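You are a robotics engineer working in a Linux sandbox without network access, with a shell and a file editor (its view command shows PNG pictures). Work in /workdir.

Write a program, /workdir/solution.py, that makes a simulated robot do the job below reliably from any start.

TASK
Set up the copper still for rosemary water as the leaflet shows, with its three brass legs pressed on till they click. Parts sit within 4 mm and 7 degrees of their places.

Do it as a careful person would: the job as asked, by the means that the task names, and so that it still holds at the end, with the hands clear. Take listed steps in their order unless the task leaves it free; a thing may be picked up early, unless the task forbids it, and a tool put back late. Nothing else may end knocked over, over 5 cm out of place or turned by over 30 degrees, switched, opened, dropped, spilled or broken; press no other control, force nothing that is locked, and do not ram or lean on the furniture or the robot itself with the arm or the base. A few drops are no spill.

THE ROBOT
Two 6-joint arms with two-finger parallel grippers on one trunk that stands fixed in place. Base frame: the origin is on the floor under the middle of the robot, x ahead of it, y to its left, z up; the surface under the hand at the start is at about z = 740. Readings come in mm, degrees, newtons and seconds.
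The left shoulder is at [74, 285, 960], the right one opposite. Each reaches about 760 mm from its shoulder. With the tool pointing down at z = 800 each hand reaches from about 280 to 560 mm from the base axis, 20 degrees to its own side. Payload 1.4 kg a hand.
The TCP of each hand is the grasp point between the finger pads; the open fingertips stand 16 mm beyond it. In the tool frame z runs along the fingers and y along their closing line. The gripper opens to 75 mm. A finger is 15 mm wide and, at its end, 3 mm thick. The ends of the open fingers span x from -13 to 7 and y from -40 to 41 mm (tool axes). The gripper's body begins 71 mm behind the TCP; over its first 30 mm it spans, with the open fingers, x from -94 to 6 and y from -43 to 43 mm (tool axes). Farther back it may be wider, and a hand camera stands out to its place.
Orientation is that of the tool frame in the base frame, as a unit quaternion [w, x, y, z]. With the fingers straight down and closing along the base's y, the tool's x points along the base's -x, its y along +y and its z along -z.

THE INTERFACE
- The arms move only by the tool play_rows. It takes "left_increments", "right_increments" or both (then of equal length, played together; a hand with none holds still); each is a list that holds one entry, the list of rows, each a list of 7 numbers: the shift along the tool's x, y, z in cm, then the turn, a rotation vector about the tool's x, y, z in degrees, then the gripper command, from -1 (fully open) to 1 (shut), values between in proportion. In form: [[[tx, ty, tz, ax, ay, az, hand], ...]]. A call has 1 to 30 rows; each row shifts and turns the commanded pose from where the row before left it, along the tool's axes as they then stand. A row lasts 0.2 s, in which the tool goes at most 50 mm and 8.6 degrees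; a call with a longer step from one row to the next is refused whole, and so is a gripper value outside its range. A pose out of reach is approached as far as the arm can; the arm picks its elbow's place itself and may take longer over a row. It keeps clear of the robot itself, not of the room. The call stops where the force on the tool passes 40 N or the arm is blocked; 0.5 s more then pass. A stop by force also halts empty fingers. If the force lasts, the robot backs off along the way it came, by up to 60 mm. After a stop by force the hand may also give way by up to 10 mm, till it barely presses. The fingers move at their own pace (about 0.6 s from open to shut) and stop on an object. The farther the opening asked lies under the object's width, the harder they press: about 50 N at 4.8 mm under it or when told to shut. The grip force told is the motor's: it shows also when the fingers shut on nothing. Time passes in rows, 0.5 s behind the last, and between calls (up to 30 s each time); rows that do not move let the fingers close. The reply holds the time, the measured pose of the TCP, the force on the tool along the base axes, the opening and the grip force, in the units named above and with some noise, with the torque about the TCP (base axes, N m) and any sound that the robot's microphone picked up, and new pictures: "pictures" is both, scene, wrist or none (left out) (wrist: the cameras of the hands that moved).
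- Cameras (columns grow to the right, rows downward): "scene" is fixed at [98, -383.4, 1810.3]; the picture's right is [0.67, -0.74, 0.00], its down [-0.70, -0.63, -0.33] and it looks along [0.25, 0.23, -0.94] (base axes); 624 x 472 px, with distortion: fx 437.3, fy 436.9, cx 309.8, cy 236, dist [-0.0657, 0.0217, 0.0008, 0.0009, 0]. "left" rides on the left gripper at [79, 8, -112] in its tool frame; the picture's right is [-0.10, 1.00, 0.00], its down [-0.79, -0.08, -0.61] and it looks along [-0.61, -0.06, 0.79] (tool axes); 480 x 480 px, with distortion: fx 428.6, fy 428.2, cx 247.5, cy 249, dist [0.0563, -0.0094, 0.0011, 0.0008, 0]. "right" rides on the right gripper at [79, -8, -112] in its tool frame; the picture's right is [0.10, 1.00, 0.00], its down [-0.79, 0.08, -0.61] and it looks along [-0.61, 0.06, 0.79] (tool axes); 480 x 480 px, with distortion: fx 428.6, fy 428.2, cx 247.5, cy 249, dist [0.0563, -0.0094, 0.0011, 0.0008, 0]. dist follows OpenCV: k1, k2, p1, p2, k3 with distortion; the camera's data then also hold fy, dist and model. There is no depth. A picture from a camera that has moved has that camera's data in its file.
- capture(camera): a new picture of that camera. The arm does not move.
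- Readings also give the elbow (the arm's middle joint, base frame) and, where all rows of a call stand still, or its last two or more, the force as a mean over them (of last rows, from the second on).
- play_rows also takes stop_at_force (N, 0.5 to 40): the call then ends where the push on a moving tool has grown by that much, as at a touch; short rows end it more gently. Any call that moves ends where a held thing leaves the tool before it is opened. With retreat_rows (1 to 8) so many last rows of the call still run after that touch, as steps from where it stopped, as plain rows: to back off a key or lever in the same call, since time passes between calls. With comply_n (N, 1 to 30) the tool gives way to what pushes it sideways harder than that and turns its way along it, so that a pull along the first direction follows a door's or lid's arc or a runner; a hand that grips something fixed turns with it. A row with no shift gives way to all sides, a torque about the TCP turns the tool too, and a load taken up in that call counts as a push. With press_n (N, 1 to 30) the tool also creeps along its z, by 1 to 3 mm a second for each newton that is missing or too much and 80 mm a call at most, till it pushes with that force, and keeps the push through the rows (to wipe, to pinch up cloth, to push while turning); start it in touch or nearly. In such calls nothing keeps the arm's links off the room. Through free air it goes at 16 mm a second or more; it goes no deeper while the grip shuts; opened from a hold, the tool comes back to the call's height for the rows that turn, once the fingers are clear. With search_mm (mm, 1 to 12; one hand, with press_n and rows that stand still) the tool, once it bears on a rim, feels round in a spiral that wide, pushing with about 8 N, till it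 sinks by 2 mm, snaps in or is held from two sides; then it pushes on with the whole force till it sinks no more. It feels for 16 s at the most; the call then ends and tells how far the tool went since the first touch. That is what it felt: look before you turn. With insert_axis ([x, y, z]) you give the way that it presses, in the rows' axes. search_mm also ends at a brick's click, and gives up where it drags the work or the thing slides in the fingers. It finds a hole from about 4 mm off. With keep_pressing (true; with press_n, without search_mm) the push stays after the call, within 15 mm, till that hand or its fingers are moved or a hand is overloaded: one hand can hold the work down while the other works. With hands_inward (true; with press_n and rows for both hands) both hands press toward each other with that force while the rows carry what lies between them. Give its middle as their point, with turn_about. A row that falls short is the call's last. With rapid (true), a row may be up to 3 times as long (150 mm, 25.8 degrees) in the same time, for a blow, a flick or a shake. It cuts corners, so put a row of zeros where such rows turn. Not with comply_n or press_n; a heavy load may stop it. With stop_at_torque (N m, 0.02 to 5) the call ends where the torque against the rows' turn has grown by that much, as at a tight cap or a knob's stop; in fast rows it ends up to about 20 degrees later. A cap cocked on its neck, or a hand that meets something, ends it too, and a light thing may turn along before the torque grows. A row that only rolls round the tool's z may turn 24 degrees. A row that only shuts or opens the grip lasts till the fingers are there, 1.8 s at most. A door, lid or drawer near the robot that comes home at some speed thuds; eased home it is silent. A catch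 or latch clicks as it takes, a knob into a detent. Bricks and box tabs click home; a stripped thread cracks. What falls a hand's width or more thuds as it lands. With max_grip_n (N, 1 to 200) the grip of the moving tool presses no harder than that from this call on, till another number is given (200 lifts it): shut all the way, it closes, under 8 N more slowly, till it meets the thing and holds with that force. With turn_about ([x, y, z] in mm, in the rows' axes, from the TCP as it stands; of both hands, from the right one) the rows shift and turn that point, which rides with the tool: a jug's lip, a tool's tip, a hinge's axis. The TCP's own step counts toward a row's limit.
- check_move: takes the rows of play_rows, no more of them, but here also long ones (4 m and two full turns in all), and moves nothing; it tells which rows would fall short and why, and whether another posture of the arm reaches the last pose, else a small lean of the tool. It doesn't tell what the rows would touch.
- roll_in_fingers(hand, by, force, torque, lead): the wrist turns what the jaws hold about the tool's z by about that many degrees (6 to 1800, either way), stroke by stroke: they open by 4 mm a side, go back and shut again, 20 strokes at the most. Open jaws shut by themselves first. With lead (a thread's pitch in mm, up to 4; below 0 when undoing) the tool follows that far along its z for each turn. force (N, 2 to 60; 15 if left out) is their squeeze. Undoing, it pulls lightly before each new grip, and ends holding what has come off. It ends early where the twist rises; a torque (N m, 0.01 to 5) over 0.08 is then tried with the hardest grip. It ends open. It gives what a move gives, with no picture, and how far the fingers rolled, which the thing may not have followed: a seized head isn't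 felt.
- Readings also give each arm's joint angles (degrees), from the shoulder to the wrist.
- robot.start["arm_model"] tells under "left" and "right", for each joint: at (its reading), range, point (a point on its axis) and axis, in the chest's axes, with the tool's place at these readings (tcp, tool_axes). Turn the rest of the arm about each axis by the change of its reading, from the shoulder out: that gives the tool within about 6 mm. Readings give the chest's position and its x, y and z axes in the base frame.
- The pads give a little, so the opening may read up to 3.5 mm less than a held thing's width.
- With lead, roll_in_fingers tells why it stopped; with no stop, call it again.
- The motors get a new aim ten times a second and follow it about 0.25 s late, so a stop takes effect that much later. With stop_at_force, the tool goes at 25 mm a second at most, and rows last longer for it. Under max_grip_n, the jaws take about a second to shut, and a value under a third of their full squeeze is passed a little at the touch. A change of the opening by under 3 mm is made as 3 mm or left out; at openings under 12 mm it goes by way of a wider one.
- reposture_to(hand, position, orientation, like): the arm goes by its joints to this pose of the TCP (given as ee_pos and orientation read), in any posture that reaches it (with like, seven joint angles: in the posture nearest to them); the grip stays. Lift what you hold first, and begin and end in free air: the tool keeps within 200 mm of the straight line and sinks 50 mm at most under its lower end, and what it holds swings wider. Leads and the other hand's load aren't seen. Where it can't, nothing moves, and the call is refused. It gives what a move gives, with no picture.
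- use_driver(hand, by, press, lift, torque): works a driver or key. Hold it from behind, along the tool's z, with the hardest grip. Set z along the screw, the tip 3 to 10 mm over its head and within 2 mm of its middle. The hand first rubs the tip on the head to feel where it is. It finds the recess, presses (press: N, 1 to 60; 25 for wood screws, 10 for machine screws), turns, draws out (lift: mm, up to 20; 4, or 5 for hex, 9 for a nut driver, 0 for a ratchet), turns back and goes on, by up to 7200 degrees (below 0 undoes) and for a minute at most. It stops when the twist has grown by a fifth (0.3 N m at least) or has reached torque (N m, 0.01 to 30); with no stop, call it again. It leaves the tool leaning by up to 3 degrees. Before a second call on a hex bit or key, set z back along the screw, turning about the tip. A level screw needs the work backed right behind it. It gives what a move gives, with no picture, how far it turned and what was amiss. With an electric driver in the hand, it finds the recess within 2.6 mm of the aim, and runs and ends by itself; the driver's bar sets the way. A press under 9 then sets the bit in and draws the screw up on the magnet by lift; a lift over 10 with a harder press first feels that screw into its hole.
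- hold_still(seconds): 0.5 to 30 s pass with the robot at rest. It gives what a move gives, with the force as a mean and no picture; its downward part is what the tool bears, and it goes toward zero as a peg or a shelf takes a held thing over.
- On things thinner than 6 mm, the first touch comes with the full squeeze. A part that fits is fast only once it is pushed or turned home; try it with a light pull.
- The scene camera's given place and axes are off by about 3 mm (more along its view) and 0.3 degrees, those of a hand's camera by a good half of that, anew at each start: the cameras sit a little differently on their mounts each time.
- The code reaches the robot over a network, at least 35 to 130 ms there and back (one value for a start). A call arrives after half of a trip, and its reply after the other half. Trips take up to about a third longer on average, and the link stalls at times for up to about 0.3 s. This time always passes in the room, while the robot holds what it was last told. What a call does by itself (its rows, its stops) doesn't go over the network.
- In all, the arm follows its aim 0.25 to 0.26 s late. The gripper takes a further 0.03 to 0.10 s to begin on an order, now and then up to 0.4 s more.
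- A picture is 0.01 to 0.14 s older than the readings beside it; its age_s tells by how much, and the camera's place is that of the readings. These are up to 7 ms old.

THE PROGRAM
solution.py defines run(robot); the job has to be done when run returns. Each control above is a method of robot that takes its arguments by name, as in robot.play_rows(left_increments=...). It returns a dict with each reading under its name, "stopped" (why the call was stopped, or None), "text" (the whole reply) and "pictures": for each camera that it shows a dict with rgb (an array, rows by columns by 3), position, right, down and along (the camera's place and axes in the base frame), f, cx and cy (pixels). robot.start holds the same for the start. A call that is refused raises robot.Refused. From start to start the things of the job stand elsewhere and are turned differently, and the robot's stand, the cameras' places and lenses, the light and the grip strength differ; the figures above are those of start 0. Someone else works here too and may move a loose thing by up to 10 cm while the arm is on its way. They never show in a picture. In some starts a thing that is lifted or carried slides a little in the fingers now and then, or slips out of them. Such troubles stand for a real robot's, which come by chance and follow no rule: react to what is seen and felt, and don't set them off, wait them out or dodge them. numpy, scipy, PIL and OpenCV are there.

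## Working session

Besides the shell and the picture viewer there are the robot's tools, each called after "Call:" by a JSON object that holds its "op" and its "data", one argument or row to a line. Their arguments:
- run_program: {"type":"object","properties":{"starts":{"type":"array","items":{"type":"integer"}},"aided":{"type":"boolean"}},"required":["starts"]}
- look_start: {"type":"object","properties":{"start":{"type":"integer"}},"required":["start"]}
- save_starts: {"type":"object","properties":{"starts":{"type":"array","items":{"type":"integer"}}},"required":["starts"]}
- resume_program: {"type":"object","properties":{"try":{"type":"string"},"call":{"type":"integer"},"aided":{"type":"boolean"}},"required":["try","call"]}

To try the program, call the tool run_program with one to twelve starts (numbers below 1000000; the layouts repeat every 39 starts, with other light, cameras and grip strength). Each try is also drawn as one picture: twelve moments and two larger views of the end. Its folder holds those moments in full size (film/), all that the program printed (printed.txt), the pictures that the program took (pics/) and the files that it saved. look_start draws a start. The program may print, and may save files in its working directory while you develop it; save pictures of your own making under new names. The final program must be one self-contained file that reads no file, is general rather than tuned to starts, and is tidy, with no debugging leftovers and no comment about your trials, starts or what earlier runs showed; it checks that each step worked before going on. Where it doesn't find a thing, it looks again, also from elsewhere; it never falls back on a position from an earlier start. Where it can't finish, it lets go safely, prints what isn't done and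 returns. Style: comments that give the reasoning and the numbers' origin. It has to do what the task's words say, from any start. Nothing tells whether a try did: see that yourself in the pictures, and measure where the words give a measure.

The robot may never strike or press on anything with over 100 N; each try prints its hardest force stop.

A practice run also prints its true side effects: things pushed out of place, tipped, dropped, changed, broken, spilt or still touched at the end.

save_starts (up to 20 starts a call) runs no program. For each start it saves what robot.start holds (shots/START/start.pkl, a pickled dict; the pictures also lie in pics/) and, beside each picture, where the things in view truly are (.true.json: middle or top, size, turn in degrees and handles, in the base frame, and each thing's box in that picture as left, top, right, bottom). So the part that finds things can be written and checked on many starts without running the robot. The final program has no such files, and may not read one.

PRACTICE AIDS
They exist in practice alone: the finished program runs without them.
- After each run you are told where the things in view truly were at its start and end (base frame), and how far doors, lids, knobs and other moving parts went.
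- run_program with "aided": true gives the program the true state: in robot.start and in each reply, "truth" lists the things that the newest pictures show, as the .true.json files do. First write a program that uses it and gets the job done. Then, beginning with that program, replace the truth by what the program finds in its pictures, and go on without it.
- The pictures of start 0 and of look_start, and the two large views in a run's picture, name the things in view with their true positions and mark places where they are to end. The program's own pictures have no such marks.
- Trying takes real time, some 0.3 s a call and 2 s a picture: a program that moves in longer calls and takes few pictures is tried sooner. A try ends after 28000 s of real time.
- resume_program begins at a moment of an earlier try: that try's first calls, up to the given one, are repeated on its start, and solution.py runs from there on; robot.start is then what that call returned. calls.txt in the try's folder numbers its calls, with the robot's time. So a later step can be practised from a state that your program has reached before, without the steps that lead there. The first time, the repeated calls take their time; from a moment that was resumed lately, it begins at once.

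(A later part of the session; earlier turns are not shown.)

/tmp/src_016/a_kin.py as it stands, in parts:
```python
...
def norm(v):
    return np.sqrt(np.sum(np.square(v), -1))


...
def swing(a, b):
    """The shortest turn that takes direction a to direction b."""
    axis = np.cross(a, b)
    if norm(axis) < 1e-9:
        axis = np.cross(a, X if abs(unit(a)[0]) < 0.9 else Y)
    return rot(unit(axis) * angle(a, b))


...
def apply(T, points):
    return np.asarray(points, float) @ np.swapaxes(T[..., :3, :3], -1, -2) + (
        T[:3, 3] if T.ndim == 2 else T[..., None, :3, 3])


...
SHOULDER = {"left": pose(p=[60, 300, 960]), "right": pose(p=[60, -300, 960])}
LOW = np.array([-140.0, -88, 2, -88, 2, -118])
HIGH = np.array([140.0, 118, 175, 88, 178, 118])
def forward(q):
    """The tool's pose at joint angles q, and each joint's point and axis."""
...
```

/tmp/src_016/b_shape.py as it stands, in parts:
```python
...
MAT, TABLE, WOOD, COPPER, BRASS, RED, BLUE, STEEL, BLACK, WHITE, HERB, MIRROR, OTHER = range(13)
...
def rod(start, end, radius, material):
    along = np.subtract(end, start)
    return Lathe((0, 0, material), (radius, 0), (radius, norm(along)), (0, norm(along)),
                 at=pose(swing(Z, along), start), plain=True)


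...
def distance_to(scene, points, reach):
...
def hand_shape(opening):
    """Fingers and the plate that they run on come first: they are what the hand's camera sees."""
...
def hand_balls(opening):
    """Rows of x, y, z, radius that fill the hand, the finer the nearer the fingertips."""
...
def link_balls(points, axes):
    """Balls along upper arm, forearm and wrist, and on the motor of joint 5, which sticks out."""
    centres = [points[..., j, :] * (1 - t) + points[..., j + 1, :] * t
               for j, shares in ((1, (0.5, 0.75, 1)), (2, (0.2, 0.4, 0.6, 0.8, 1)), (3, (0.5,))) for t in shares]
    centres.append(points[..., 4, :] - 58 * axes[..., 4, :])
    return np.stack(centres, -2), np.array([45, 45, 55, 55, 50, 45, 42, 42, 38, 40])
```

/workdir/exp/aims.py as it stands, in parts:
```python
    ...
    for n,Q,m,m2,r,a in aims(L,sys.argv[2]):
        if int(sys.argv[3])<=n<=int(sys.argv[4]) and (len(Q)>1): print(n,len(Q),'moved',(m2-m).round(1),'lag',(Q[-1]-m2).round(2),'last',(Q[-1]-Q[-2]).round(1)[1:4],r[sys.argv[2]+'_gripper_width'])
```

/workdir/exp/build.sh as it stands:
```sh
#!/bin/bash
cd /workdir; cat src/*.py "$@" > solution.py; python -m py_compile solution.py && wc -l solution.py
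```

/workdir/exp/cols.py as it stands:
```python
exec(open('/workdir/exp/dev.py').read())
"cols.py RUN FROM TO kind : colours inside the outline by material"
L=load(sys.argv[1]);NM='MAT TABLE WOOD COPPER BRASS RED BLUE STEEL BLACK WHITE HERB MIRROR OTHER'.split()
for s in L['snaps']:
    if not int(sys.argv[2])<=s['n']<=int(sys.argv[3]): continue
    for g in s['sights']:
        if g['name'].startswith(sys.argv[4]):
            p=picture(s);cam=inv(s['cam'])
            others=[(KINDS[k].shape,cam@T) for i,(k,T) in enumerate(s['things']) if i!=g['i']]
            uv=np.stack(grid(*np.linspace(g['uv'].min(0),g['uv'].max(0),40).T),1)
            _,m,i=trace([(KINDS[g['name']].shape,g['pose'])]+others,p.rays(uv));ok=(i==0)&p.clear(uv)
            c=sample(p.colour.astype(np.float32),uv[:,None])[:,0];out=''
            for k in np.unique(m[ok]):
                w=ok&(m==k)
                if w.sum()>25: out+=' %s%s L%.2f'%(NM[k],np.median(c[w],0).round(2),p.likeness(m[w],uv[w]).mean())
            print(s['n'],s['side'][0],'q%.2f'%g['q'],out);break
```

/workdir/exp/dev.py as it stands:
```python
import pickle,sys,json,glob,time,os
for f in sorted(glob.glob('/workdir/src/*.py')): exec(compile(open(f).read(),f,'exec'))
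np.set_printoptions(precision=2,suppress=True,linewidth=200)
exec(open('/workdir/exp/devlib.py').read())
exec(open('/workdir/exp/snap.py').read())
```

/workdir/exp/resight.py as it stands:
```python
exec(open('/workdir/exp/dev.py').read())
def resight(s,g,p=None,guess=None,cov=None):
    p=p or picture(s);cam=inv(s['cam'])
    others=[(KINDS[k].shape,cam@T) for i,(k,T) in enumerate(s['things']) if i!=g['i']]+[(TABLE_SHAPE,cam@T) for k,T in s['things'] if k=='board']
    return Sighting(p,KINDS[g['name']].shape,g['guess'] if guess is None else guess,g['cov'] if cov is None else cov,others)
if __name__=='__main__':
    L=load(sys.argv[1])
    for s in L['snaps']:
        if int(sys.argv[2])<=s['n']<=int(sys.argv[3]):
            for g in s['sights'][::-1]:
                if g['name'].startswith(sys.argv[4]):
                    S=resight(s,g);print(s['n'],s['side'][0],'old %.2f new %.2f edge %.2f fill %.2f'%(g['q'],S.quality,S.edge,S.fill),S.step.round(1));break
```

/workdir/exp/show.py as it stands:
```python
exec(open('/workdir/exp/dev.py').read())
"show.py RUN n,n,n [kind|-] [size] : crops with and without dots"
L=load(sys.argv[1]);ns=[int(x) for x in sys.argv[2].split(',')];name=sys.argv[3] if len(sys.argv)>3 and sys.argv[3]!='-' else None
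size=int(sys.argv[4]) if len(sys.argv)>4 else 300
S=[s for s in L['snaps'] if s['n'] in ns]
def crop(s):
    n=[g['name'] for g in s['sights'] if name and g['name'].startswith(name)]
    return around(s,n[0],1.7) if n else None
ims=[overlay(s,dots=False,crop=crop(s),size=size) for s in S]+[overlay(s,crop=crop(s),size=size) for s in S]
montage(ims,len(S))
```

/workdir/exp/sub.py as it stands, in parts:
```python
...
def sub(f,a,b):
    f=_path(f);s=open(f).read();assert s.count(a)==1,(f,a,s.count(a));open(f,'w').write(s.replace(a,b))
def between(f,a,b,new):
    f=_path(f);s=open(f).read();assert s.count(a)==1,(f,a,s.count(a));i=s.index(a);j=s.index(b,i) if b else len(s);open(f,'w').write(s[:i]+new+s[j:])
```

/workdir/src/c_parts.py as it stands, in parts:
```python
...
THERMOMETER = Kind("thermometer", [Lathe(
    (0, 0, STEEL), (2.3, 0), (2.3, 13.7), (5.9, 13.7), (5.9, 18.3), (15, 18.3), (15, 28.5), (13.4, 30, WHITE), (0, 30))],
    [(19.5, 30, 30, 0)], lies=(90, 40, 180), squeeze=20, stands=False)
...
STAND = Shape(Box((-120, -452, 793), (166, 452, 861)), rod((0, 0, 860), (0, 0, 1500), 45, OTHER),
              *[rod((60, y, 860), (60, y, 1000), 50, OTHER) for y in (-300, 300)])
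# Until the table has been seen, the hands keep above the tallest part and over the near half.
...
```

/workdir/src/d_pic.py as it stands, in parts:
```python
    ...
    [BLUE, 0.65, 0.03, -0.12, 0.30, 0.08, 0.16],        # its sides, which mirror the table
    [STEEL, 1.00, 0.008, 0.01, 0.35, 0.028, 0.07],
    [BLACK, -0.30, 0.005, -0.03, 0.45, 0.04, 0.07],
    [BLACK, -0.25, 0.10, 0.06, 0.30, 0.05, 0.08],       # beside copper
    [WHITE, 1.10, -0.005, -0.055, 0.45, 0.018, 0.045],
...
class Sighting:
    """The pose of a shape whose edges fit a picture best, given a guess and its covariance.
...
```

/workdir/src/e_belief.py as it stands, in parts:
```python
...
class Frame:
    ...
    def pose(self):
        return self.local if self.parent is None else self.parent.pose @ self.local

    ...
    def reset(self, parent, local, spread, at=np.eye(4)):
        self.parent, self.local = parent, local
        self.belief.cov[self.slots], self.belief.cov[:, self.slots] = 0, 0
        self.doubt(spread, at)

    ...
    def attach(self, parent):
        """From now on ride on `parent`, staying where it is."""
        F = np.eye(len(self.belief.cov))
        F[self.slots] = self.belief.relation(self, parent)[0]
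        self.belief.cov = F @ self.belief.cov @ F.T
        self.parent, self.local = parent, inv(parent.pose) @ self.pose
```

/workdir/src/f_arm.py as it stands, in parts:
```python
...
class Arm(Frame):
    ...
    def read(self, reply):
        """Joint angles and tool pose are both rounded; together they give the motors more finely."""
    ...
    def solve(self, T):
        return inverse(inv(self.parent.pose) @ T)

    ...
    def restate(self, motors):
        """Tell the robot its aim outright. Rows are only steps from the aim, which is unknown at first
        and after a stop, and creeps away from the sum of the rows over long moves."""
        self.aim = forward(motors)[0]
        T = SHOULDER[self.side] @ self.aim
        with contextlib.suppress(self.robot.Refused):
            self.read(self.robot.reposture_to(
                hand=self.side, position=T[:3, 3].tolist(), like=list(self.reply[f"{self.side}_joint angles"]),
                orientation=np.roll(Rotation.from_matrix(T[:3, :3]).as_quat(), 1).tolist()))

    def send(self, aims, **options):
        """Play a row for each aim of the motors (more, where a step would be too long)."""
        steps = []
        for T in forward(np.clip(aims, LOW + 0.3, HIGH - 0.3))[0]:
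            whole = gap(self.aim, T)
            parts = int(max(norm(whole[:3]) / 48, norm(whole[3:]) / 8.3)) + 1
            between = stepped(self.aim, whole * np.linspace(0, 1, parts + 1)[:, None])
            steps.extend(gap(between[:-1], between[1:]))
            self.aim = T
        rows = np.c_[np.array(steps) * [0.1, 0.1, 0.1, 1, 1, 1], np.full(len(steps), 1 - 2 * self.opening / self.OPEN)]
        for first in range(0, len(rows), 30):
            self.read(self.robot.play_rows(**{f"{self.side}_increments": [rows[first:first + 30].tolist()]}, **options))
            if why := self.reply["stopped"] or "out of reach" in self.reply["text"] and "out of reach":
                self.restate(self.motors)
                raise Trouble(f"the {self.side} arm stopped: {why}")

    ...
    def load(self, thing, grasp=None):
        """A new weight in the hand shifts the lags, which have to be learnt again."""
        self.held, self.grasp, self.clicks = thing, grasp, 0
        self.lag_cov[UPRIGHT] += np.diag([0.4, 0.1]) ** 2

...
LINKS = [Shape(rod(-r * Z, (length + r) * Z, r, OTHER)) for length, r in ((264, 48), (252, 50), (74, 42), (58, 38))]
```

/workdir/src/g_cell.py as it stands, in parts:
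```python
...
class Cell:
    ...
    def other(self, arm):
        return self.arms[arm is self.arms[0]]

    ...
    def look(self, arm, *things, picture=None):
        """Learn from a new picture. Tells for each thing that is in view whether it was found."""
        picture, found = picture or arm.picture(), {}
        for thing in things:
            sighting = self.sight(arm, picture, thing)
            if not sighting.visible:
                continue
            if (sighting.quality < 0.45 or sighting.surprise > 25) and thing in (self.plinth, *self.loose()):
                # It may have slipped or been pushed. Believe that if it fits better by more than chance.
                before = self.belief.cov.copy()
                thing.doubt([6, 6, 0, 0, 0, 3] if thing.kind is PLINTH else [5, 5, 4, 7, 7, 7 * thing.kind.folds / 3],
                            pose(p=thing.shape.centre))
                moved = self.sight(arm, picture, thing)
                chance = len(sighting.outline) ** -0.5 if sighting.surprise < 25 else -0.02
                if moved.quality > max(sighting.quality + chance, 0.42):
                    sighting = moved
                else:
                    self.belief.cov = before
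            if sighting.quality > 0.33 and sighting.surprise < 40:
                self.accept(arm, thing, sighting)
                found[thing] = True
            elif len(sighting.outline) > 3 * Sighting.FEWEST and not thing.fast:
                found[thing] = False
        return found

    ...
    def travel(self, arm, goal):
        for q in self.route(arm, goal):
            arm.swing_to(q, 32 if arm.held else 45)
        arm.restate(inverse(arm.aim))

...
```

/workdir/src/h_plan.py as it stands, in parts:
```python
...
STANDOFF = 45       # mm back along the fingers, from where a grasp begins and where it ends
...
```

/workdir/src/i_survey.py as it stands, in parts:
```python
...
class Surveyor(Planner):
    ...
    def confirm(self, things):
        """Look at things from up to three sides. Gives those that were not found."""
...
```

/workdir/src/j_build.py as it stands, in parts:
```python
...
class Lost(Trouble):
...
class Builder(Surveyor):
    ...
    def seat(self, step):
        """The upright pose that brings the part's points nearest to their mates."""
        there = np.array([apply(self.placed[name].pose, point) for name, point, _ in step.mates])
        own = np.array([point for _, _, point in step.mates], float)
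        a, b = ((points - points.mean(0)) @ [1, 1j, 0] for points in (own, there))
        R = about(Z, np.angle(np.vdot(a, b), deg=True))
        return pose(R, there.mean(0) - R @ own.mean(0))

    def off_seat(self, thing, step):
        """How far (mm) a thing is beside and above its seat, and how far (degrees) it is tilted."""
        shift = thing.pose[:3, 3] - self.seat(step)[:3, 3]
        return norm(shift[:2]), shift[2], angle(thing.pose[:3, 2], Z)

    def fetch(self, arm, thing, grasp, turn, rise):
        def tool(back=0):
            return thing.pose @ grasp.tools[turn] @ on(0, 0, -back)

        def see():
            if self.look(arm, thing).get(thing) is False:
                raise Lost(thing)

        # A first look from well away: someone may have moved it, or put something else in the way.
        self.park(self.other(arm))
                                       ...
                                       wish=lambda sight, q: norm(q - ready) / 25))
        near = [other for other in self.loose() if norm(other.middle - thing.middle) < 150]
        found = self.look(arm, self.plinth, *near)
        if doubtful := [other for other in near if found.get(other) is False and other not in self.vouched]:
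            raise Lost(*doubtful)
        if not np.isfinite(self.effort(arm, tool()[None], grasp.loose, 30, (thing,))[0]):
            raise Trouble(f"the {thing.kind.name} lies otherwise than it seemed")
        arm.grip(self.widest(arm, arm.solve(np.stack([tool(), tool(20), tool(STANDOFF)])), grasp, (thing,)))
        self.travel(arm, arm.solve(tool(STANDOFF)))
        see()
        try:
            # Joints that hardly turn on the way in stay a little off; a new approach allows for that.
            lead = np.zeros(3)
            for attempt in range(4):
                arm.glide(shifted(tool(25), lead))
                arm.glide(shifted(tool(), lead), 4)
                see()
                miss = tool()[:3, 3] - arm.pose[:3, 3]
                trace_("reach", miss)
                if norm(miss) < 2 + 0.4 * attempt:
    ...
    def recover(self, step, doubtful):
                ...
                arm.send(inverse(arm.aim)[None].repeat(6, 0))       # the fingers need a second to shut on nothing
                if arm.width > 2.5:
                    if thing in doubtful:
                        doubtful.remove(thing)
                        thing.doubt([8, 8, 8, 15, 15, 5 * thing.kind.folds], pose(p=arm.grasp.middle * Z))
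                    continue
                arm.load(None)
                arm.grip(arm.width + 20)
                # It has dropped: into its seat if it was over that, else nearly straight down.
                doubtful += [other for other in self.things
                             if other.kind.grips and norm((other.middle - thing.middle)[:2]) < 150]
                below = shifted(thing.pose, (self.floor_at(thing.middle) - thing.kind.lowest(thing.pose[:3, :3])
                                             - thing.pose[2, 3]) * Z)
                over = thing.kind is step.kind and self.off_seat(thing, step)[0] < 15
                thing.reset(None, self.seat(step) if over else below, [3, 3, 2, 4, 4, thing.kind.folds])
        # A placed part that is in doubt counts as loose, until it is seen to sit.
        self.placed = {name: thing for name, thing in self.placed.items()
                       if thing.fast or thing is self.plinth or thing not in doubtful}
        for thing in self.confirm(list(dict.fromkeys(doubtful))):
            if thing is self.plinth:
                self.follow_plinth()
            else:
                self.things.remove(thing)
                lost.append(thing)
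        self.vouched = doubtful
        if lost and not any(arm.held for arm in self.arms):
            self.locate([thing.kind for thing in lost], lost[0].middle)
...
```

```bash
cd /workdir; python exp/show.py 024_start39 1120,1124,1127 therm 330; python exp/cols.py 024_start39 1110 1200 therm | head -12; python exp/cols.py 024_start48 900 1400 therm | head -6;python exp/cols.py 020_start7 900 1400 therm | head -6
```

```text
1120 r q0.42  STEEL[ 0.78 -0.08 -0.01] L0.37 WHITE[ 1.55  0.   -0.03] L0.97
1124 r q0.37  STEEL[ 0.72 -0.09  0.02] L0.27 WHITE[1.35 0.01 0.01] L0.96
1127 r q0.32  STEEL[ 0.81 -0.07  0.01] L0.30 WHITE[ 1.25  0.02 -0.01] L0.96
1132 r q0.38  STEEL[ 0.75 -0.08 -0.  ] L0.31 WHITE[ 1.51  0.   -0.03] L0.97
1135 r q0.38  STEEL[ 0.74 -0.07 -0.01] L0.35 WHITE[ 1.51  0.   -0.03] L0.97
1139 r q0.37  STEEL[ 0.74 -0.09  0.01] L0.29 WHITE[1.35 0.01 0.01] L0.96
1142 r q0.32  STEEL[ 0.82 -0.07  0.01] L0.31 WHITE[ 1.28  0.01 -0.02] L0.97
1147 r q0.40  STEEL[ 0.75 -0.07 -0.  ] L0.33 WHITE[ 1.51  0.   -0.03] L0.97
1150 r q0.39  STEEL[ 0.75 -0.08 -0.01] L0.30 WHITE[ 1.57  0.01 -0.04] L0.97
1154 r q0.39  STEEL[ 0.9  -0.04 -0.01] L0.53 WHITE[1.33 0.02 0.06] L0.77
1157 r q0.36  STEEL[ 0.96 -0.03 -0.  ] L0.64 WHITE[1.29 0.02 0.09] L0.49
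1160 r q0.45  STEEL[ 0.89 -0.01 -0.  ] L0.68 WHITE[1.14 0.02 0.08] L0.70
960 r q0.35  STEEL[ 0.77 -0.09  0.01] L0.27 WHITE[ 1.57  0.01 -0.04] L0.97
1145 r q0.37  STEEL[ 0.72 -0.1   0.  ] L0.31 WHITE[ 1.45  0.02 -0.03] L0.96
1149 r q0.41  STEEL[ 0.87 -0.05  0.02] L0.49 WHITE[1.37 0.01 0.01] L0.96
1152 r q0.43  STEEL[ 0.98 -0.04  0.03] L0.62 WHITE[1.25 0.01 0.06] L0.84
1155 r q0.55  STEEL[ 0.96 -0.01  0.04] L0.73 WHITE[1.03 0.01 0.08] L0.89
1160 r q0.50  STEEL[ 0.85 -0.    0.1 ] L0.69 WHITE[1.05 0.02 0.11] L0.63
983 r q0.73  STEEL[ 0.98 -0.01  0.  ] L0.74 WHITE[ 1.65  0.01 -0.06] L0.98
1073 r q0.59  STEEL[1.02 0.   0.03] L0.67 WHITE[ 1.51  0.   -0.03] L0.97
1078 r q0.56  STEEL[1.01 0.   0.04] L0.68 WHITE[ 1.5   0.   -0.03] L0.97
1081 r q0.48  STEEL[ 1.03 -0.    0.03] L0.68 WHITE[ 1.31  0.02 -0.05] L0.95
1084 r q0.50  STEEL[ 1.04 -0.    0.04] L0.67 WHITE[ 1.31  0.02 -0.05] L0.96
1087 r q0.49  STEEL[0.96 0.   0.01] L0.74 WHITE[ 1.11  0.02 -0.05] L0.91
```

View /workdir/v/o.png

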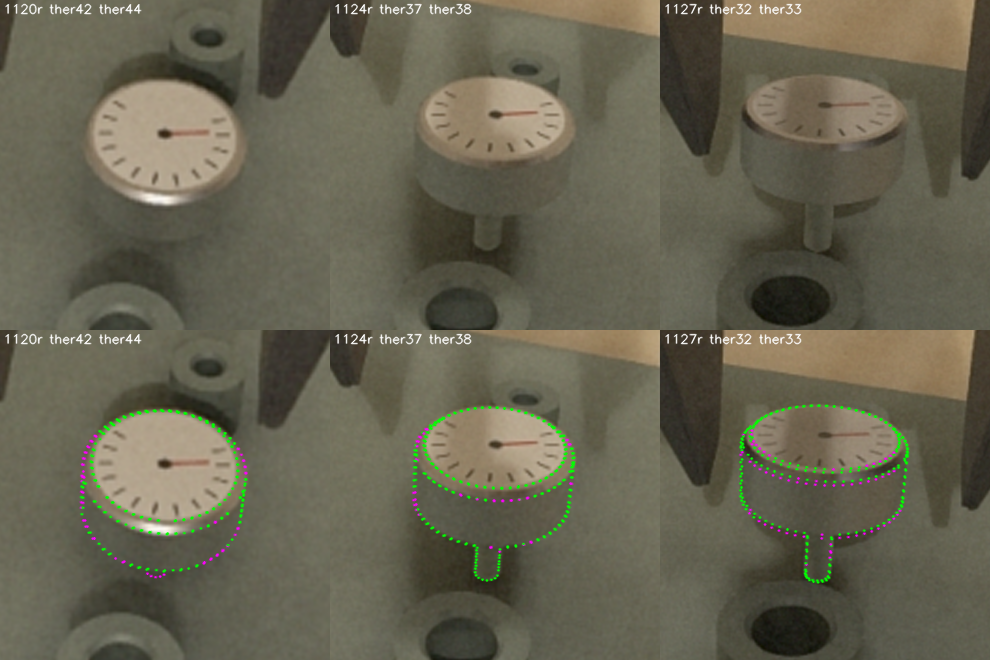

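```bash
cd /workdir; cat exp/dev.py | head -40; cat exp/sub.py; python - <<'E'
exec(open('/workdir/exp/sub.py').read())
sub('c_parts','''    (0, 0, STEEL), (2.3, 0), (2.3, 13.7), (5.9, 13.7), (5.9, 18.3), (15, 18.3), (15, 28.5), (13.4, 30, WHITE), (0, 30))],''',
'''    (0, 0, MIRROR), (2.3, 0), (2.3, 13.7), (5.9, 13.7), (5.9, 18.3, STEEL), (15, 18.3, MIRROR), (15, 28.5, STEEL),
    (13.4, 30, WHITE), (0, 30))],''')
E
exp/build.sh exp/hook.py
cat > exp/resall.py <<'E'
exec(open('/workdir/exp/resight.py').read().split("if __name__")[0])
"resall.py kind RUN... : old and new quality of all sightings"
for run in sys.argv[2:]:
    L=load(run);o=[];n=[]
    for s in L['snaps']:
        for g in s['sights'][:]:
            if g['name'].startswith(sys.argv[1]):
                S=resight(s,g);o.append(g['q']);n.append(S.quality);break
    print(run,' '.join('%d>%d'%(100*a,100*b) for a,b in zip(o,n)))
E
python exp/resall.py therm 024_start39 024_start40 024_start48 024_start49 024_start51 020_start35 020_start7 020_start3
```

```text
import pickle,sys,json,glob,time,os
for f in sorted(glob.glob('/workdir/src/*.py')): exec(compile(open(f).read(),f,'exec'))
np.set_printoptions(precision=2,suppress=True,linewidth=200)
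exec(open('/workdir/exp/devlib.py').read())
exec(open('/workdir/exp/snap.py').read())
def _path(f): return '/workdir/'+f if '/' in f else '/workdir/src/%s.py'%f
def sub(f,a,b):
    f=_path(f);s=open(f).read();assert s.count(a)==1,(f,a,s.count(a));open(f,'w').write(s.replace(a,b))
def between(f,a,b,new):
    f=_path(f);s=open(f).read();assert s.count(a)==1,(f,a,s.count(a));i=s.index(a);j=s.index(b,i) if b else len(s);open(f,'w').write(s[:i]+new+s[j:])
2211 solution.py
024_start39 75>75 62>62 54>54 66>66 42>67 36>70 31>62 37>70 38>73 36>71 31>65 39>75 39>74 39>66 35>45 45>53 51>65 56>48 59>48 47>63 59>45 46>58 56>33 58>67
024_start40 78>78 47>68 47>69 48>70 49>74 39>74 30>61 38>69 49>74 40>74 28>60 38>69 38>68 44>65 38>46 56>42 56>72 17>11 62>50 50>66 61>41 50>68 66>47 48>61 60>40 55>64
024_start48 63>70 43>78 41>74 35>71 37>73 40>75 43>59 54>57 49>62 60>44 63>46 51>61 59>43 48>60 61>43 47>58 62>42 60>66
024_start49 62>69 63>72 56>51 41>35 41>35 54>41 51>70 32>44 56>49 50>66 58>46 48>62 56>42 59>66
024_start51 76>70 62>68 64>71 63>71 68>73 61>68 59>32 59>36 63>69 64>30 61>68 59>30 63>69 59>29 62>62
020_start35 54>52 36>35 34>39 56>67 56>64 39>31 34>32 53>70 51>41 54>43 48>66 49>40 49>69 49>41 47>66 52>37 61>62
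020_start7 54>58 72>72 58>69 56>69 48>58 50>60 48>53 52>59 56>56 56>58 54>64 58>47 53>61 57>48 54>62 56>41 38>38
020_start3 66>76 65>76 67>73 60>67 70>66 55>61 63>39 63>40 59>68 59>37 62>69 49>30 48>51
```

```bash
cd /workdir; python exp/cols.py 024_start51 950 1400 therm | tail -10; python exp/resight.py 024_start51 950 1400 therm | tail -10;  python exp/cols.py 020_start3 950 1400 therm | tail -7; python exp/resight.py 020_start3 950 1400 therm | tail -7
```

```text
1017 r q0.61  STEEL[0.66 0.01 0.03] L0.73 WHITE[0.68 0.02 0.07] L0.97 MIRROR[0.6  0.01 0.06] L0.78
1021 l q0.60  STEEL[ 0.21  0.   -0.07] L0.46 MIRROR[0.89 0.01 0.04] L0.56
1025 l q0.60  STEEL[ 0.2   0.   -0.07] L0.46 MIRROR[0.85 0.01 0.04] L0.56
1033 r q0.63  STEEL[0.66 0.01 0.03] L0.70 WHITE[0.69 0.01 0.06] L0.97 MIRROR[0.6  0.01 0.05] L0.79
1034 l q0.65  STEEL[ 0.17  0.   -0.07] L0.47 WHITE[ 0.17  0.   -0.08] L0.76 MIRROR[0.85 0.01 0.03] L0.55
1042 r q0.61  STEEL[0.65 0.01 0.03] L0.70 WHITE[0.68 0.02 0.06] L0.97 MIRROR[0.59 0.01 0.05] L0.77
1043 l q0.60  STEEL[ 0.21 -0.   -0.07] L0.47 WHITE[ 0.22 -0.01 -0.08] L0.75 MIRROR[0.86 0.01 0.03] L0.56
1047 r q0.64  STEEL[0.65 0.01 0.03] L0.70 WHITE[0.69 0.02 0.06] L0.97 MIRROR[0.62 0.01 0.05] L0.80
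1048 l q0.60  STEEL[ 0.25  0.   -0.07] L0.50 WHITE[ 0.26 -0.01 -0.09] L0.77 MIRROR[0.62 0.01 0.03] L0.55
1051 r q0.62  STEEL[0.87 0.02 0.02] L0.78 WHITE[0.99 0.02 0.03] L0.96 MIRROR[0.57 0.01 0.05] L0.81
1017 r old 0.61 new 0.69 edge 0.80 fill 0.86 [ 0.  -0.1  0.2 -0.  -0.4  0. ]
1021 l old 0.60 new 0.32 edge 0.59 fill 0.55 [-2.  -0.3  1.5  1.1 -0.5 -0. ]
1025 l old 0.60 new 0.36 edge 0.63 fill 0.58 [ 0.2  0.4  0.1  0.9 -0.   0. ]
1033 r old 0.63 new 0.70 edge 0.81 fill 0.86 [ 0.1 -0.7 -0.6 -1.8  0.5 -0. ]
1034 l old 0.65 new 0.30 edge 0.54 fill 0.56 [-0.2 -0.   0.2  0.2 -0.2 -0. ]
1042 r old 0.61 new 0.68 edge 0.80 fill 0.85 [ 0.4 -0.3 -0.2 -0.7 -0.1 -0. ]
1043 l old 0.60 new 0.30 edge 0.53 fill 0.57 [-0.4 -0.1  0.4  0.2 -0.2 -0. ]
1047 r old 0.64 new 0.69 edge 0.81 fill 0.86 [-0.  -0.  -0.1 -0.2  0.3 -0. ]
1048 l old 0.60 new 0.30 edge 0.50 fill 0.59 [ 0.   0.1 -0.   0.2 -0.1 -0. ]
1051 r old 0.62 new 0.62 edge 0.70 fill 0.89 [-0.2  0.2  0.4  2.1 -0.  -0. ]
1012 l q0.63  STEEL[0.07 0.02 0.03] L0.48 MIRROR[0.85 0.02 0.05] L0.66
1016 l q0.63  STEEL[0.05 0.01 0.03] L0.52 MIRROR[0.83 0.02 0.05] L0.67
1022 r q0.60  STEEL[0.75 0.02 0.09] L0.70 WHITE[0.72 0.02 0.11] L0.90 MIRROR[0.68 0.01 0.09] L0.87
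1023 l q0.60  STEEL[0.05 0.02 0.01] L0.48 WHITE[ 0.08  0.01 -0.02] L0.59 MIRROR[0.77 0.02 0.05] L0.69
1027 r q0.63  STEEL[0.77 0.02 0.09] L0.70 WHITE[0.73 0.02 0.11] L0.90 MIRROR[0.7  0.01 0.09] L0.89
1028 l q0.50  STEEL[0.07 0.02 0.01] L0.49 WHITE[ 0.09  0.01 -0.01] L0.64 MIRROR[0.63 0.03 0.04] L0.65
1031 r q0.49  STEEL[0.86 0.02 0.08] L0.73 WHITE[0.98 0.02 0.1 ] L0.82 MIRROR[0.6  0.02 0.08] L0.84
1012 l old 0.63 new 0.39 edge 0.60 fill 0.66 [ 1.7 -1.3  0.9 -0.8  1.  -0. ]
1016 l old 0.63 new 0.41 edge 0.63 fill 0.65 [-0.2 -0.  -0.  -0.2  0.4 -0. ]
1022 r old 0.60 new 0.68 edge 0.77 fill 0.88 [ 0.   0.5  0.3  0.8 -1.1  0. ]
1023 l old 0.60 new 0.37 edge 0.57 fill 0.66 [ 0.1 -0.1  0.1 -0.1  0.3 -0. ]
1027 r old 0.63 new 0.70 edge 0.79 fill 0.88 [ 0.1  0.1 -0.1  0.2 -0.6 -0. ]
1028 l old 0.50 new 0.31 edge 0.50 fill 0.62 [ 0.  -0.   0.1 -0.1  0.1 -0. ]
1031 r old 0.49 new 0.51 edge 0.62 fill 0.82 [-0.6 -0.4  1.3 -0.9  0.8  0. ]
```

```bash
cd /workdir; python - <<'E'
exec(open('/workdir/exp/sub.py').read())
sub('c_parts','''    (0, 0, MIRROR), (2.3, 0), (2.3, 13.7), (5.9, 13.7), (5.9, 18.3, STEEL), (15, 18.3, MIRROR), (15, 28.5, STEEL),
    (13.4, 30, WHITE), (0, 30))],''','''    (0, 0, MIRROR), (2.3, 0), (2.3, 13.7), (5.9, 13.7), (5.9, 18.3), (15, 18.3), (15, 28.5), (13.4, 30, WHITE), (0, 30))],''')
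E
python exp/resall.py therm 024_start39 024_start40 024_start49 024_start51 020_start35 020_start3
python - <<'E'
exec(open('/workdir/exp/sub.py').read())
sub('c_parts','(0, 0, MIRROR), (2.3, 0)','(0, 0, STEEL), (2.3, 0)')
sub('d_pic','''    [STEEL, 1.00, 0.008, 0.01, 0.35, 0.028, 0.07],
''','''    [STEEL, 1.00, 0.008, 0.01, 0.35, 0.028, 0.07],
    [STEEL, 0.76, -0.075, 0.00, 0.25, 0.025, 0.05],     # where it mirrors the mat
''')
E
echo;python exp/resall.py therm 024_start39 024_start40 024_start49 024_start51 020_start35 020_start3
```

```text
024_start39 75>68 62>74 54>66 66>72 42>68 36>72 31>63 37>69 38>71 36>72 31>61 39>69 39>69 39>60 35>46 45>51 51>68 56>51 59>54 47>66 59>48 46>61 56>35 58>69
024_start40 78>72 47>59 47>62 48>65 49>67 39>67 30>54 38>64 49>67 40>67 28>52 38>64 38>64 44>59 38>45 56>34 56>73 17>12 62>53 50>69 61>44 50>70 66>50 48>63 60>40 55>67
024_start49 62>62 63>64 56>50 41>39 41>39 54>46 51>71 32>48 56>53 50>71 58>50 48>66 56>43 59>68
024_start51 76>70 62>63 64>64 63>63 68>70 61>69 59>36 59>37 63>70 64>34 61>68 59>32 63>70 59>31 62>62
020_start35 54>58 36>27 34>40 56>74 56>69 39>38 34>35 53>67 51>43 54>45 48>62 49>43 49>64 49>42 47>60 52>39 61>68
020_start3 66>71 65>72 67>68 60>60 70>62 55>60 63>44 63>48 59>72 59>40 62>74 49>32 48>52

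024_start39 75>78 62>69 54>63 66>66 42>61 36>64 31>59 37>65 38>68 36>64 31>60 39>69 39>68 39>64 35>52 45>57 51>51 56>49 59>52 47>47 59>49 46>47 56>40 58>58
024_start40 78>83 47>64 47>65 48>65 49>70 39>67 30>57 38>67 49>70 40>68 28>56 38>68 38>67 44>66 38>54 56>60 56>56 17>15 62>53 50>50 61>44 50>51 66>52 48>48 60>42 55>55
024_start49 62>63 63>66 56>58 41>45 41>45 54>58 51>52 32>34 56>50 50>50 58>48 48>49 56>43 59>59
024_start51 76>72 62>63 64>65 63>65 68>70 61>61 59>42 59>41 63>63 64>41 61>62 59>38 63>64 59>35 62>63
020_start35 54>50 36>40 34>42 56>64 56>63 39>45 34>38 53>54 51>43 54>45 48>49 49>41 49>50 49>40 47>48 52>37 61>62
020_start3 66>68 65>69 67>69 60>64 70>71 55>55 63>46 63>51 59>60 59>40 62>63 49>32 48>49
```

```bash
cd /workdir; python - <<'E'
exec(open('/workdir/exp/sub.py').read())
sub('exp/resight.py','''    return Sighting(''','''    P,w,q,par=s['arms'][s['side']=='left'];tool,points,axes=forward(q);ways=[*np.diff(points[1:5],axis=0),-axes[4]]
    others+=[(hand_shape(round(w)),cam@par@tool)]+[(l,cam@par@pose(swing(Z,way),pt)) for l,way,pt in zip(LINKS,ways,points[1:])]
    return Sighting(''')
E
python exp/resall.py therm 024_start39 024_start40 024_start49 024_start51 020_start35 020_start3
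python - <<'E'
exec(open('/workdir/exp/sub.py').read())
sub('c_parts','(0, 0, STEEL), (2.3, 0)','(0, 0, MIRROR), (2.3, 0)')
sub('d_pic','''    [STEEL, 0.76, -0.075, 0.00, 0.25, 0.025, 0.05],     # where it mirrors the mat
''','')
E
echo;python exp/resall.py therm 024_start39 024_start40 024_start49 024_start51 020_start35 020_start3
```

```text
024_start39 75>78 62>69 54>63 66>66 42>61 36>64 31>59 37>65 38>68 36>64 31>60 39>69 39>68 39>64 35>52 45>57 51>51 56>56 59>59 47>47 59>59 46>47 56>57 58>58
024_start40 78>83 47>64 47>65 48>65 49>70 39>67 30>57 38>67 49>70 40>68 28>56 38>68 38>67 44>66 38>54 56>60 56>56 17>17 62>62 50>50 61>61 50>51 66>66 48>48 60>61 55>55
024_start49 62>63 63>66 56>58 41>45 41>45 54>58 51>52 32>32 56>57 50>50 58>59 48>49 56>56 59>59
024_start51 76>72 62>63 64>65 63>65 68>70 61>61 59>60 59>60 63>63 64>65 61>62 59>60 63>64 59>60 62>63
020_start35 54>50 36>40 34>42 56>64 56>63 39>45 34>38 53>54 51>52 54>54 48>49 49>49 49>50 49>49 47>48 52>53 61>62
020_start3 66>68 65>69 67>69 60>64 70>71 55>55 63>63 63>63 59>60 59>59 62>63 49>50 48>49

024_start39 75>68 62>74 54>66 66>72 42>68 36>72 31>63 37>69 38>71 36>72 31>61 39>69 39>69 39>60 35>46 45>51 51>68 56>72 59>74 47>66 59>68 46>61 56>57 58>69
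024_start40 78>72 47>59 47>62 48>65 49>67 39>67 30>54 38>64 49>67 40>67 28>52 38>64 38>64 44>59 38>45 56>34 56>73 17>15 62>67 50>69 61>67 50>70 66>67 48>63 60>65 55>67
024_start49 62>62 63>64 56>50 41>39 41>39 54>46 51>71 32>65 56>67 50>71 58>72 48>66 56>67 59>68
024_start51 76>70 62>63 64>64 63>63 68>70 61>69 59>57 59>60 63>70 64>57 61>68 59>55 63>70 59>58 62>62
020_start35 54>58 36>27 34>40 56>74 56>69 39>38 34>35 53>67 51>60 54>60 48>62 49>59 49>64 49>59 47>60 52>62 61>68
020_start3 66>71 65>72 67>68 60>60 70>62 55>60 63>64 63>66 59>72 59>65 62>74 49>57 48>52
```

```bash
cd /workdir; python exp/cols.py 020_start35 0 1400 therm | head -9; python exp/resight.py 020_start35 0 1400 therm | head -9;  python exp/resight.py 024_start40 0 1400 therm | sed -n 15,19p
```

```text
880 r q0.54  WHITE[ 1.53 -0.01 -0.04] L0.97 MIRROR[1.02 0.03 0.06] L0.78
929 r q0.37  WHITE[ 1.34  0.   -0.04] L0.96 MIRROR[ 1.24  0.01 -0.02] L0.50
1032 r q0.35  WHITE[ 1.52 -0.01 -0.06] L0.98 MIRROR[ 1.   -0.01  0.03] L0.77
1035 r q0.56  WHITE[ 1.29 -0.02 -0.04] L0.97 MIRROR[ 0.95 -0.01  0.07] L0.90
1039 r q0.57  WHITE[ 1.2  -0.02 -0.02] L0.95 MIRROR[ 1.   -0.01  0.06] L0.87
1042 r q0.40  WHITE[ 1.1  -0.06 -0.06] L0.67 MIRROR[ 1.19 -0.01  0.03] L0.72
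1045 r q0.34  WHITE[ 0.86 -0.07 -0.03] L0.22 MIRROR[ 1.1  -0.01  0.04] L0.85
1050 r q0.53  WHITE[0.9  0.01 0.09] L0.91 MIRROR[ 0.66 -0.    0.07] L0.92
1054 l q0.52  WHITE[ 0.41  0.01 -0.05] L0.83 MIRROR[0.76 0.02 0.07] L0.70
880 r old 0.54 new 0.59 edge 0.62 fill 0.95 [ 0.5 -1.8  1.   0.2  4.   0. ]
929 r old 0.51 new 0.51 edge 0.59 fill 0.86 [-5.4  0.6  0.9 -9.6 10.5 -0. ]
1032 r old 0.51 new 0.51 edge 0.59 fill 0.86 [-6.2 -9.7 -3.8 -1.8 12.8 -0. ]
1035 r old 0.56 new 0.75 edge 0.80 fill 0.93 [ 0.8  6.3  1.3 -0.1  0.1  0.1]
1039 r old 0.57 new 0.70 edge 0.78 fill 0.90 [ 0.7 -0.5 -0.1 -0.2 -0.   0. ]
1042 r old 0.34 new 0.37 edge 0.54 fill 0.69 [ 0.7 -0.1 -0.2  0.1 -1.1  0. ]
1045 r old 0.35 new 0.30 edge 0.47 fill 0.64 [ 1.8 -0.9 -0.4 -3.9 -1.3  0. ]
1050 r old 0.53 new 0.68 edge 0.73 fill 0.92 [ 0.8 -0.6 -0.3 -0.6 -1.4 -0. ]
1054 l old 0.52 new 0.60 edge 0.73 fill 0.82 [-2.6  1.5  1.2  0.6  0.5 -0. ]
1038 r old 0.39 new 0.45 edge 0.64 fill 0.71 [ 2.4 -3.  -1.   3.2  1.2 -0. ]
1041 r old 0.56 new 0.35 edge 0.71 fill 0.49 [-2.  -0.3 -0.6  2.9  7.6  0. ]
1046 r old 0.56 new 0.74 edge 0.79 fill 0.94 [ 0.6 -1.2 -0.8  1.7  1.8 -0. ]
1050 l old 0.60 new 0.63 edge 0.83 fill 0.76 [-1.3  3.7  1.5 -2.4 -5.  -0. ]
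1054 l old 0.62 new 0.68 edge 0.84 fill 0.81 [ 0.  -0.2  0.1 -0.   0.   0. ]
```

```bash
cd /workdir; python exp/show.py 020_start35 929,1035,1042,1045 therm 260
```

```text
(no output)
```

View /workdir/v/o.png

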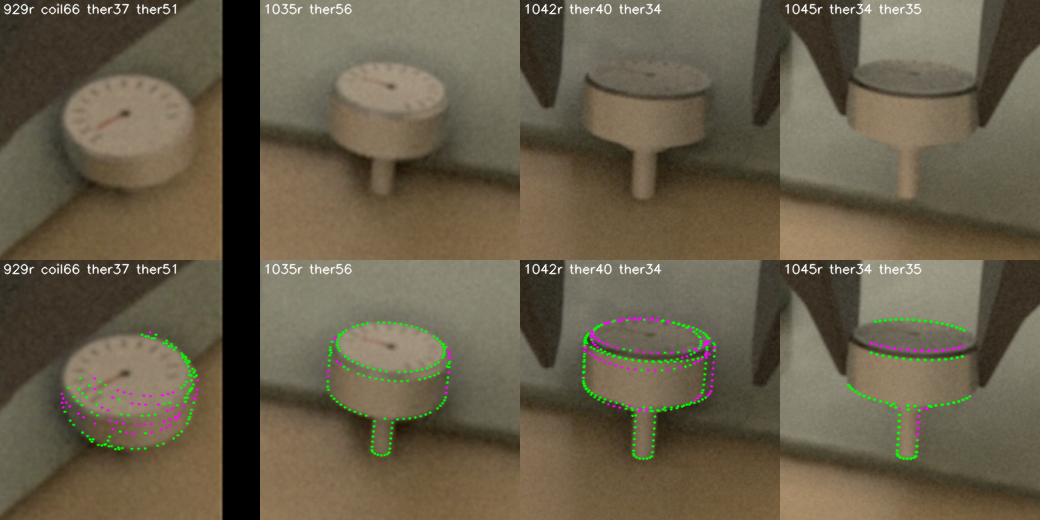

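```bash
cd /workdir; cat > exp/oor.py <<'E'
exec(open('/workdir/exp/dev.py').read())
"oor.py RUN.. : stops and clearance to STAND by readings"
def motors(r,side):
    q=np.delete(np.array(r[side+'_joint angles'],float),2)
    return q*[-1,1,1,1,-1,-1]+[0,0,0,0,180,0] if side=='left' else q
def clear(r,side):
    q=motors(r,side)[None];T,points,axes=forward(q);hand=hand_balls(round(r[side+'_gripper_width']));links,radii=link_balls(points,axes)
    c=apply(SHOULDER[side],np.concatenate([apply(T,hand[:,:3]),links],-2))[0];rad=np.r_[hand[:,3],radii]
    d=distance_to([(STAND,np.eye(4))],c[None],120)[0]-rad;i=d.argmin();return d[i],c[i],rad[i]
for run in sys.argv[1:]:
    L=load(run);low=[]
    for x in L['replies']:
        r=x['r']
        for side in('left','right'):
            if x['name']=='play_rows' and side+'_increments' in x['args']:
                d,c,rad=clear(r,side)
                if r['stopped'] or 'out of reach' in r['text']:
                    t=r['text'];i=t.find('out of reach');print(run,x['n'],side,r['stopped'],t[max(i-120,0):i+200].replace('\n',' ') if i>=0 else '',round(d,1),c.round(),rad)
                elif d<12: low.append((round(d,1),x['n'],c.round(),rad))
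    print(run,sorted(low,key=lambda a:a[0])[:2])
E
python exp/oor.py 024_start39 024_start40 024_start48 024_start49 024_start51 020_start3 020_start7 020_start14 020_start23 020_start30 020_start35 2>&1 | cut -c1-520
```

```text
024_start39 273 right None orce: 0.1 right_joint angles: [7.0, -13.3, 0.0, 147.3, 44.5, 92.6, 27.3] right_elbow: [19.1, -304.9, 1216.7] right hand out of reach, approached as far as the arm can: row 2 (row 2: the arm would meet the robot's body; short by 4.0 mm and 0.0 degrees) right joints allow a turn about the tool's z of: [90.0, 0.0] chest p 10.4 [ 118. -243.  960.] 21.0
024_start39 284 right None orce: 0.0 right_joint angles: [7.0, -12.2, 0.0, 146.9, 45.5, 92.4, 27.4] right_elbow: [24.1, -304.1, 1217.9] right hand out of reach, approached as far as the arm can: row 2 (row 2: the arm would meet the robot's body; short by 4.0 mm and 0.0 degrees) right joints allow a turn about the tool's z of: [80.0, 0.0] chest p 10.4 [ 118. -242.  962.] 21.0
024_start39 446 left stopped in row 12 (left hand): the held thing left the tool; the commanded pose is now the measured one  37.0 [ 135.  229. 1063.] 45.0
024_start39 [(np.float64(7.6), 276, array([ 112., -241., 1006.]), np.float64(21.0)), (np.float64(9.0), 281, array([ 116., -243.,  967.]), np.float64(21.0))]
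024_start40 723 right stopped in row 10 (right hand): the held thing left the tool; the commanded pose is now the measured one  47.0 [  83. -297. 1092.] 45.0
024_start40 []
024_start48 []
024_start49 [(np.float64(11.7), 452, array([199., 289., 892.]), np.float64(21.0))]
024_start51 773 right stopped in row 9 (right hand): the held thing left the tool; the commanded pose is now the measured one  38.0 [ 141. -298. 1077.] 45.0
024_start51 [(np.float64(4.0), 1009, array([ 183., -471.,  857.]), np.float64(15.0)), (np.float64(4.5), 1008, array([ 183., -472.,  858.]), np.float64(15.0))]
020_start3 [(np.float64(6.3), 268, array([ 187., -171.,  879.]), np.float64(15.0)), (np.float64(6.3), 269, array([ 187., -171.,  879.]), np.float64(15.0))]
020_start7 []
020_start14 [(np.float64(7.6), 351, array([ 158., -308.,  890.]), np.float64(21.0)), (np.float64(7.6), 352, array([ 158., -308.,  890.]), np.float64(21.0))]
020_start23 [(np.float64(10.9), 927, array([198.,  91., 884.]), np.float64(21.0)), (np.float64(11.0), 926, array([198.,  91., 884.]), np.float64(21.0))]
020_start30 723 left stopped in row 3 (left hand): the arm was blocked; the commanded pose is now the measured one  37.2 [ 145.  264. 1071.] 45.0
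020_start30 849 right stopped in row 3 (right hand): the arm was blocked; the commanded pose is now the measured one  39.9 [ 164. -231. 1041.] 45.0
020_start30 906 right stopped in row 3 (right hand): the arm was blocked; the commanded pose is now the measured one  39.2 [ 161. -232. 1044.] 45.0
020_start30 933 right stopped in row 3 (right hand): the arm was blocked; the commanded pose is now the measured one  39.2 [ 161. -232. 1044.] 45.0
020_start30 977 right stopped in row 3 (right hand): the arm was blocked; the commanded pose is now the measured one  38.9 [ 160. -233. 1046.] 45.0
020_start30 1011 right stopped in row 3 (right hand): the arm was blocked; the commanded pose is now the measured one  38.7 [ 158. -232. 1047.] 45.0
020_start30 1099 right stopped in row 3 (right hand): the arm was blocked; the commanded pose is now the measured one  38.8 [ 158. -231. 1046.] 45.0
020_start30 1117 right stopped in row 3 (right hand): the arm was blocked; the commanded pose is now the measured one  38.7 [ 157. -231. 1047.] 45.0
020_start30 1140 right stopped in row 3 (right hand): the arm was blocked; the commanded pose is now the measured one  38.6 [ 157. -232. 1048.] 45.0
020_start30 1211 right stopped in row 3 (right hand): the arm was blocked; the commanded pose is now the measured one  38.6 [ 157. -232. 1048.] 45.0
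020_start30 1235 right stopped in row 3 (right hand): the arm was blocked; the commanded pose is now the measured one  38.6 [ 157. -232. 1048.] 45.0
020_start30 1266 right stopped in row 3 (right hand): the arm was blocked; the commanded pose is now the measured one  38.6 [ 158. -232. 1047.] 45.0
020_start30 1306 right stopped in row 3 (right hand): the arm was blocked; the commanded pose is now the measured one  38.7 [ 158. -231. 1047.] 45.0
020_start30 1331 right stopped in row 3 (right hand): the arm was blocked (hand on something outside); the commanded pose is now the measured one  39.0 [ 159. -231. 1045.] 45.0
020_start30 1396 left stopped in row 3 (left hand): the arm was blocked; the commanded pose is now the measured one  39.8 [ 169.  240. 1041.] 45.0
020_start30 [(np.float64(7.1), 1360, array([190., 332., 889.]), np.float64(21.0)), (np.float64(10.9), 579, array([198., 480., 806.]), np.float64(21.0))]
020_start35 []
```

```bash
cd /workdir; python - <<'E'
exec(open('/workdir/exp/sub.py').read())
sub('c_parts','rod((60, y, 860), (60, y, 1000), 50, OTHER)','rod((60, y, 860), (60, y, 1000), 58, OTHER)')
sub('g_cell','''            elif len(sighting.outline) > 3 * Sighting.FEWEST and not thing.fast:
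                found[thing] = False''','''            elif (sighting.quality < 0.28 or sighting.surprise >= 40) and len(sighting.outline) > 3 * Sighting.FEWEST and not thing.fast:
                found[thing] = False''')
sub('j_build','''        def see():
            if self.look(arm, thing).get(thing) is False:
                raise Lost(thing)

''','')
sub('j_build','''        self.travel(arm, arm.solve(tool(STANDOFF)))
        see()
''','''        self.travel(arm, arm.solve(tool(STANDOFF)))
        if not self.look(arm, thing).get(thing):
            raise Lost(thing)
''')
sub('j_build','''                see()
                miss =''','''                if self.look(arm, thing).get(thing) is False:
                    raise Lost(thing)
                miss =''')
between('j_build','''                # It has dropped: into its seat''','''        # A placed part that is in doubt''','''                # It has dropped: into its seat if it was over that, else anywhere, and may have hit others.
                doubtful += [other for other in self.things
                             if other.kind.grips and norm((other.middle - thing.middle)[:2]) < 150]
                if thing.kind is step.kind and self.off_seat(thing, step)[0] < 15:
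                    thing.reset(None, self.seat(step), [3, 3, 2, 4, 4, thing.kind.folds])
                else:
                    thing.attach(self.board)
                    self.things.remove(thing)
                    lost.append(thing)
        doubtful = [thing for thing in dict.fromkeys(doubtful) if thing in self.things]
''')
sub('j_build','for thing in self.confirm(list(dict.fromkeys(doubtful))):','for thing in self.confirm(doubtful):')
E
python - <<'E'
exec(open('/workdir/exp/dev.py').read())
for j1 in (-60,-30,0,30,60):
  o=[]
  for j2 in (-20,0,20,40,55,70,85):
    q=np.array([[j1,j2,70,40,90,0.]]);T,points,axes=forward(q);l,r=link_balls(points,axes)
    o.append((distance_to([(STAND,np.eye(4))],apply(SHOULDER['right'],l),120)[0]-r)[:3].min())
  print(j1,np.round(o))
print(LOW,HIGH)
E
```

```text
-60 [39. 47. 39. 32. 34. 41. 48.]
-30 [39. 47. 39. 32. 34. 41. 48.]
0 [39. 47. 39. 32. 34. 41. 48.]
30 [39. 47. 39. 32. 34. 41. 48.]
60 [39. 47. 39. 32. 34. 41. 48.]
[-140.  -88.    2.  -88.    2. -118.] [140. 118. 175.  88. 178. 118.]
```

```bash
cd /workdir; exp/build.sh exp/hook.py; grep -n "^RESUME" exp/hook.py
```

```text
2211 solution.py
70:RESUME=None
```

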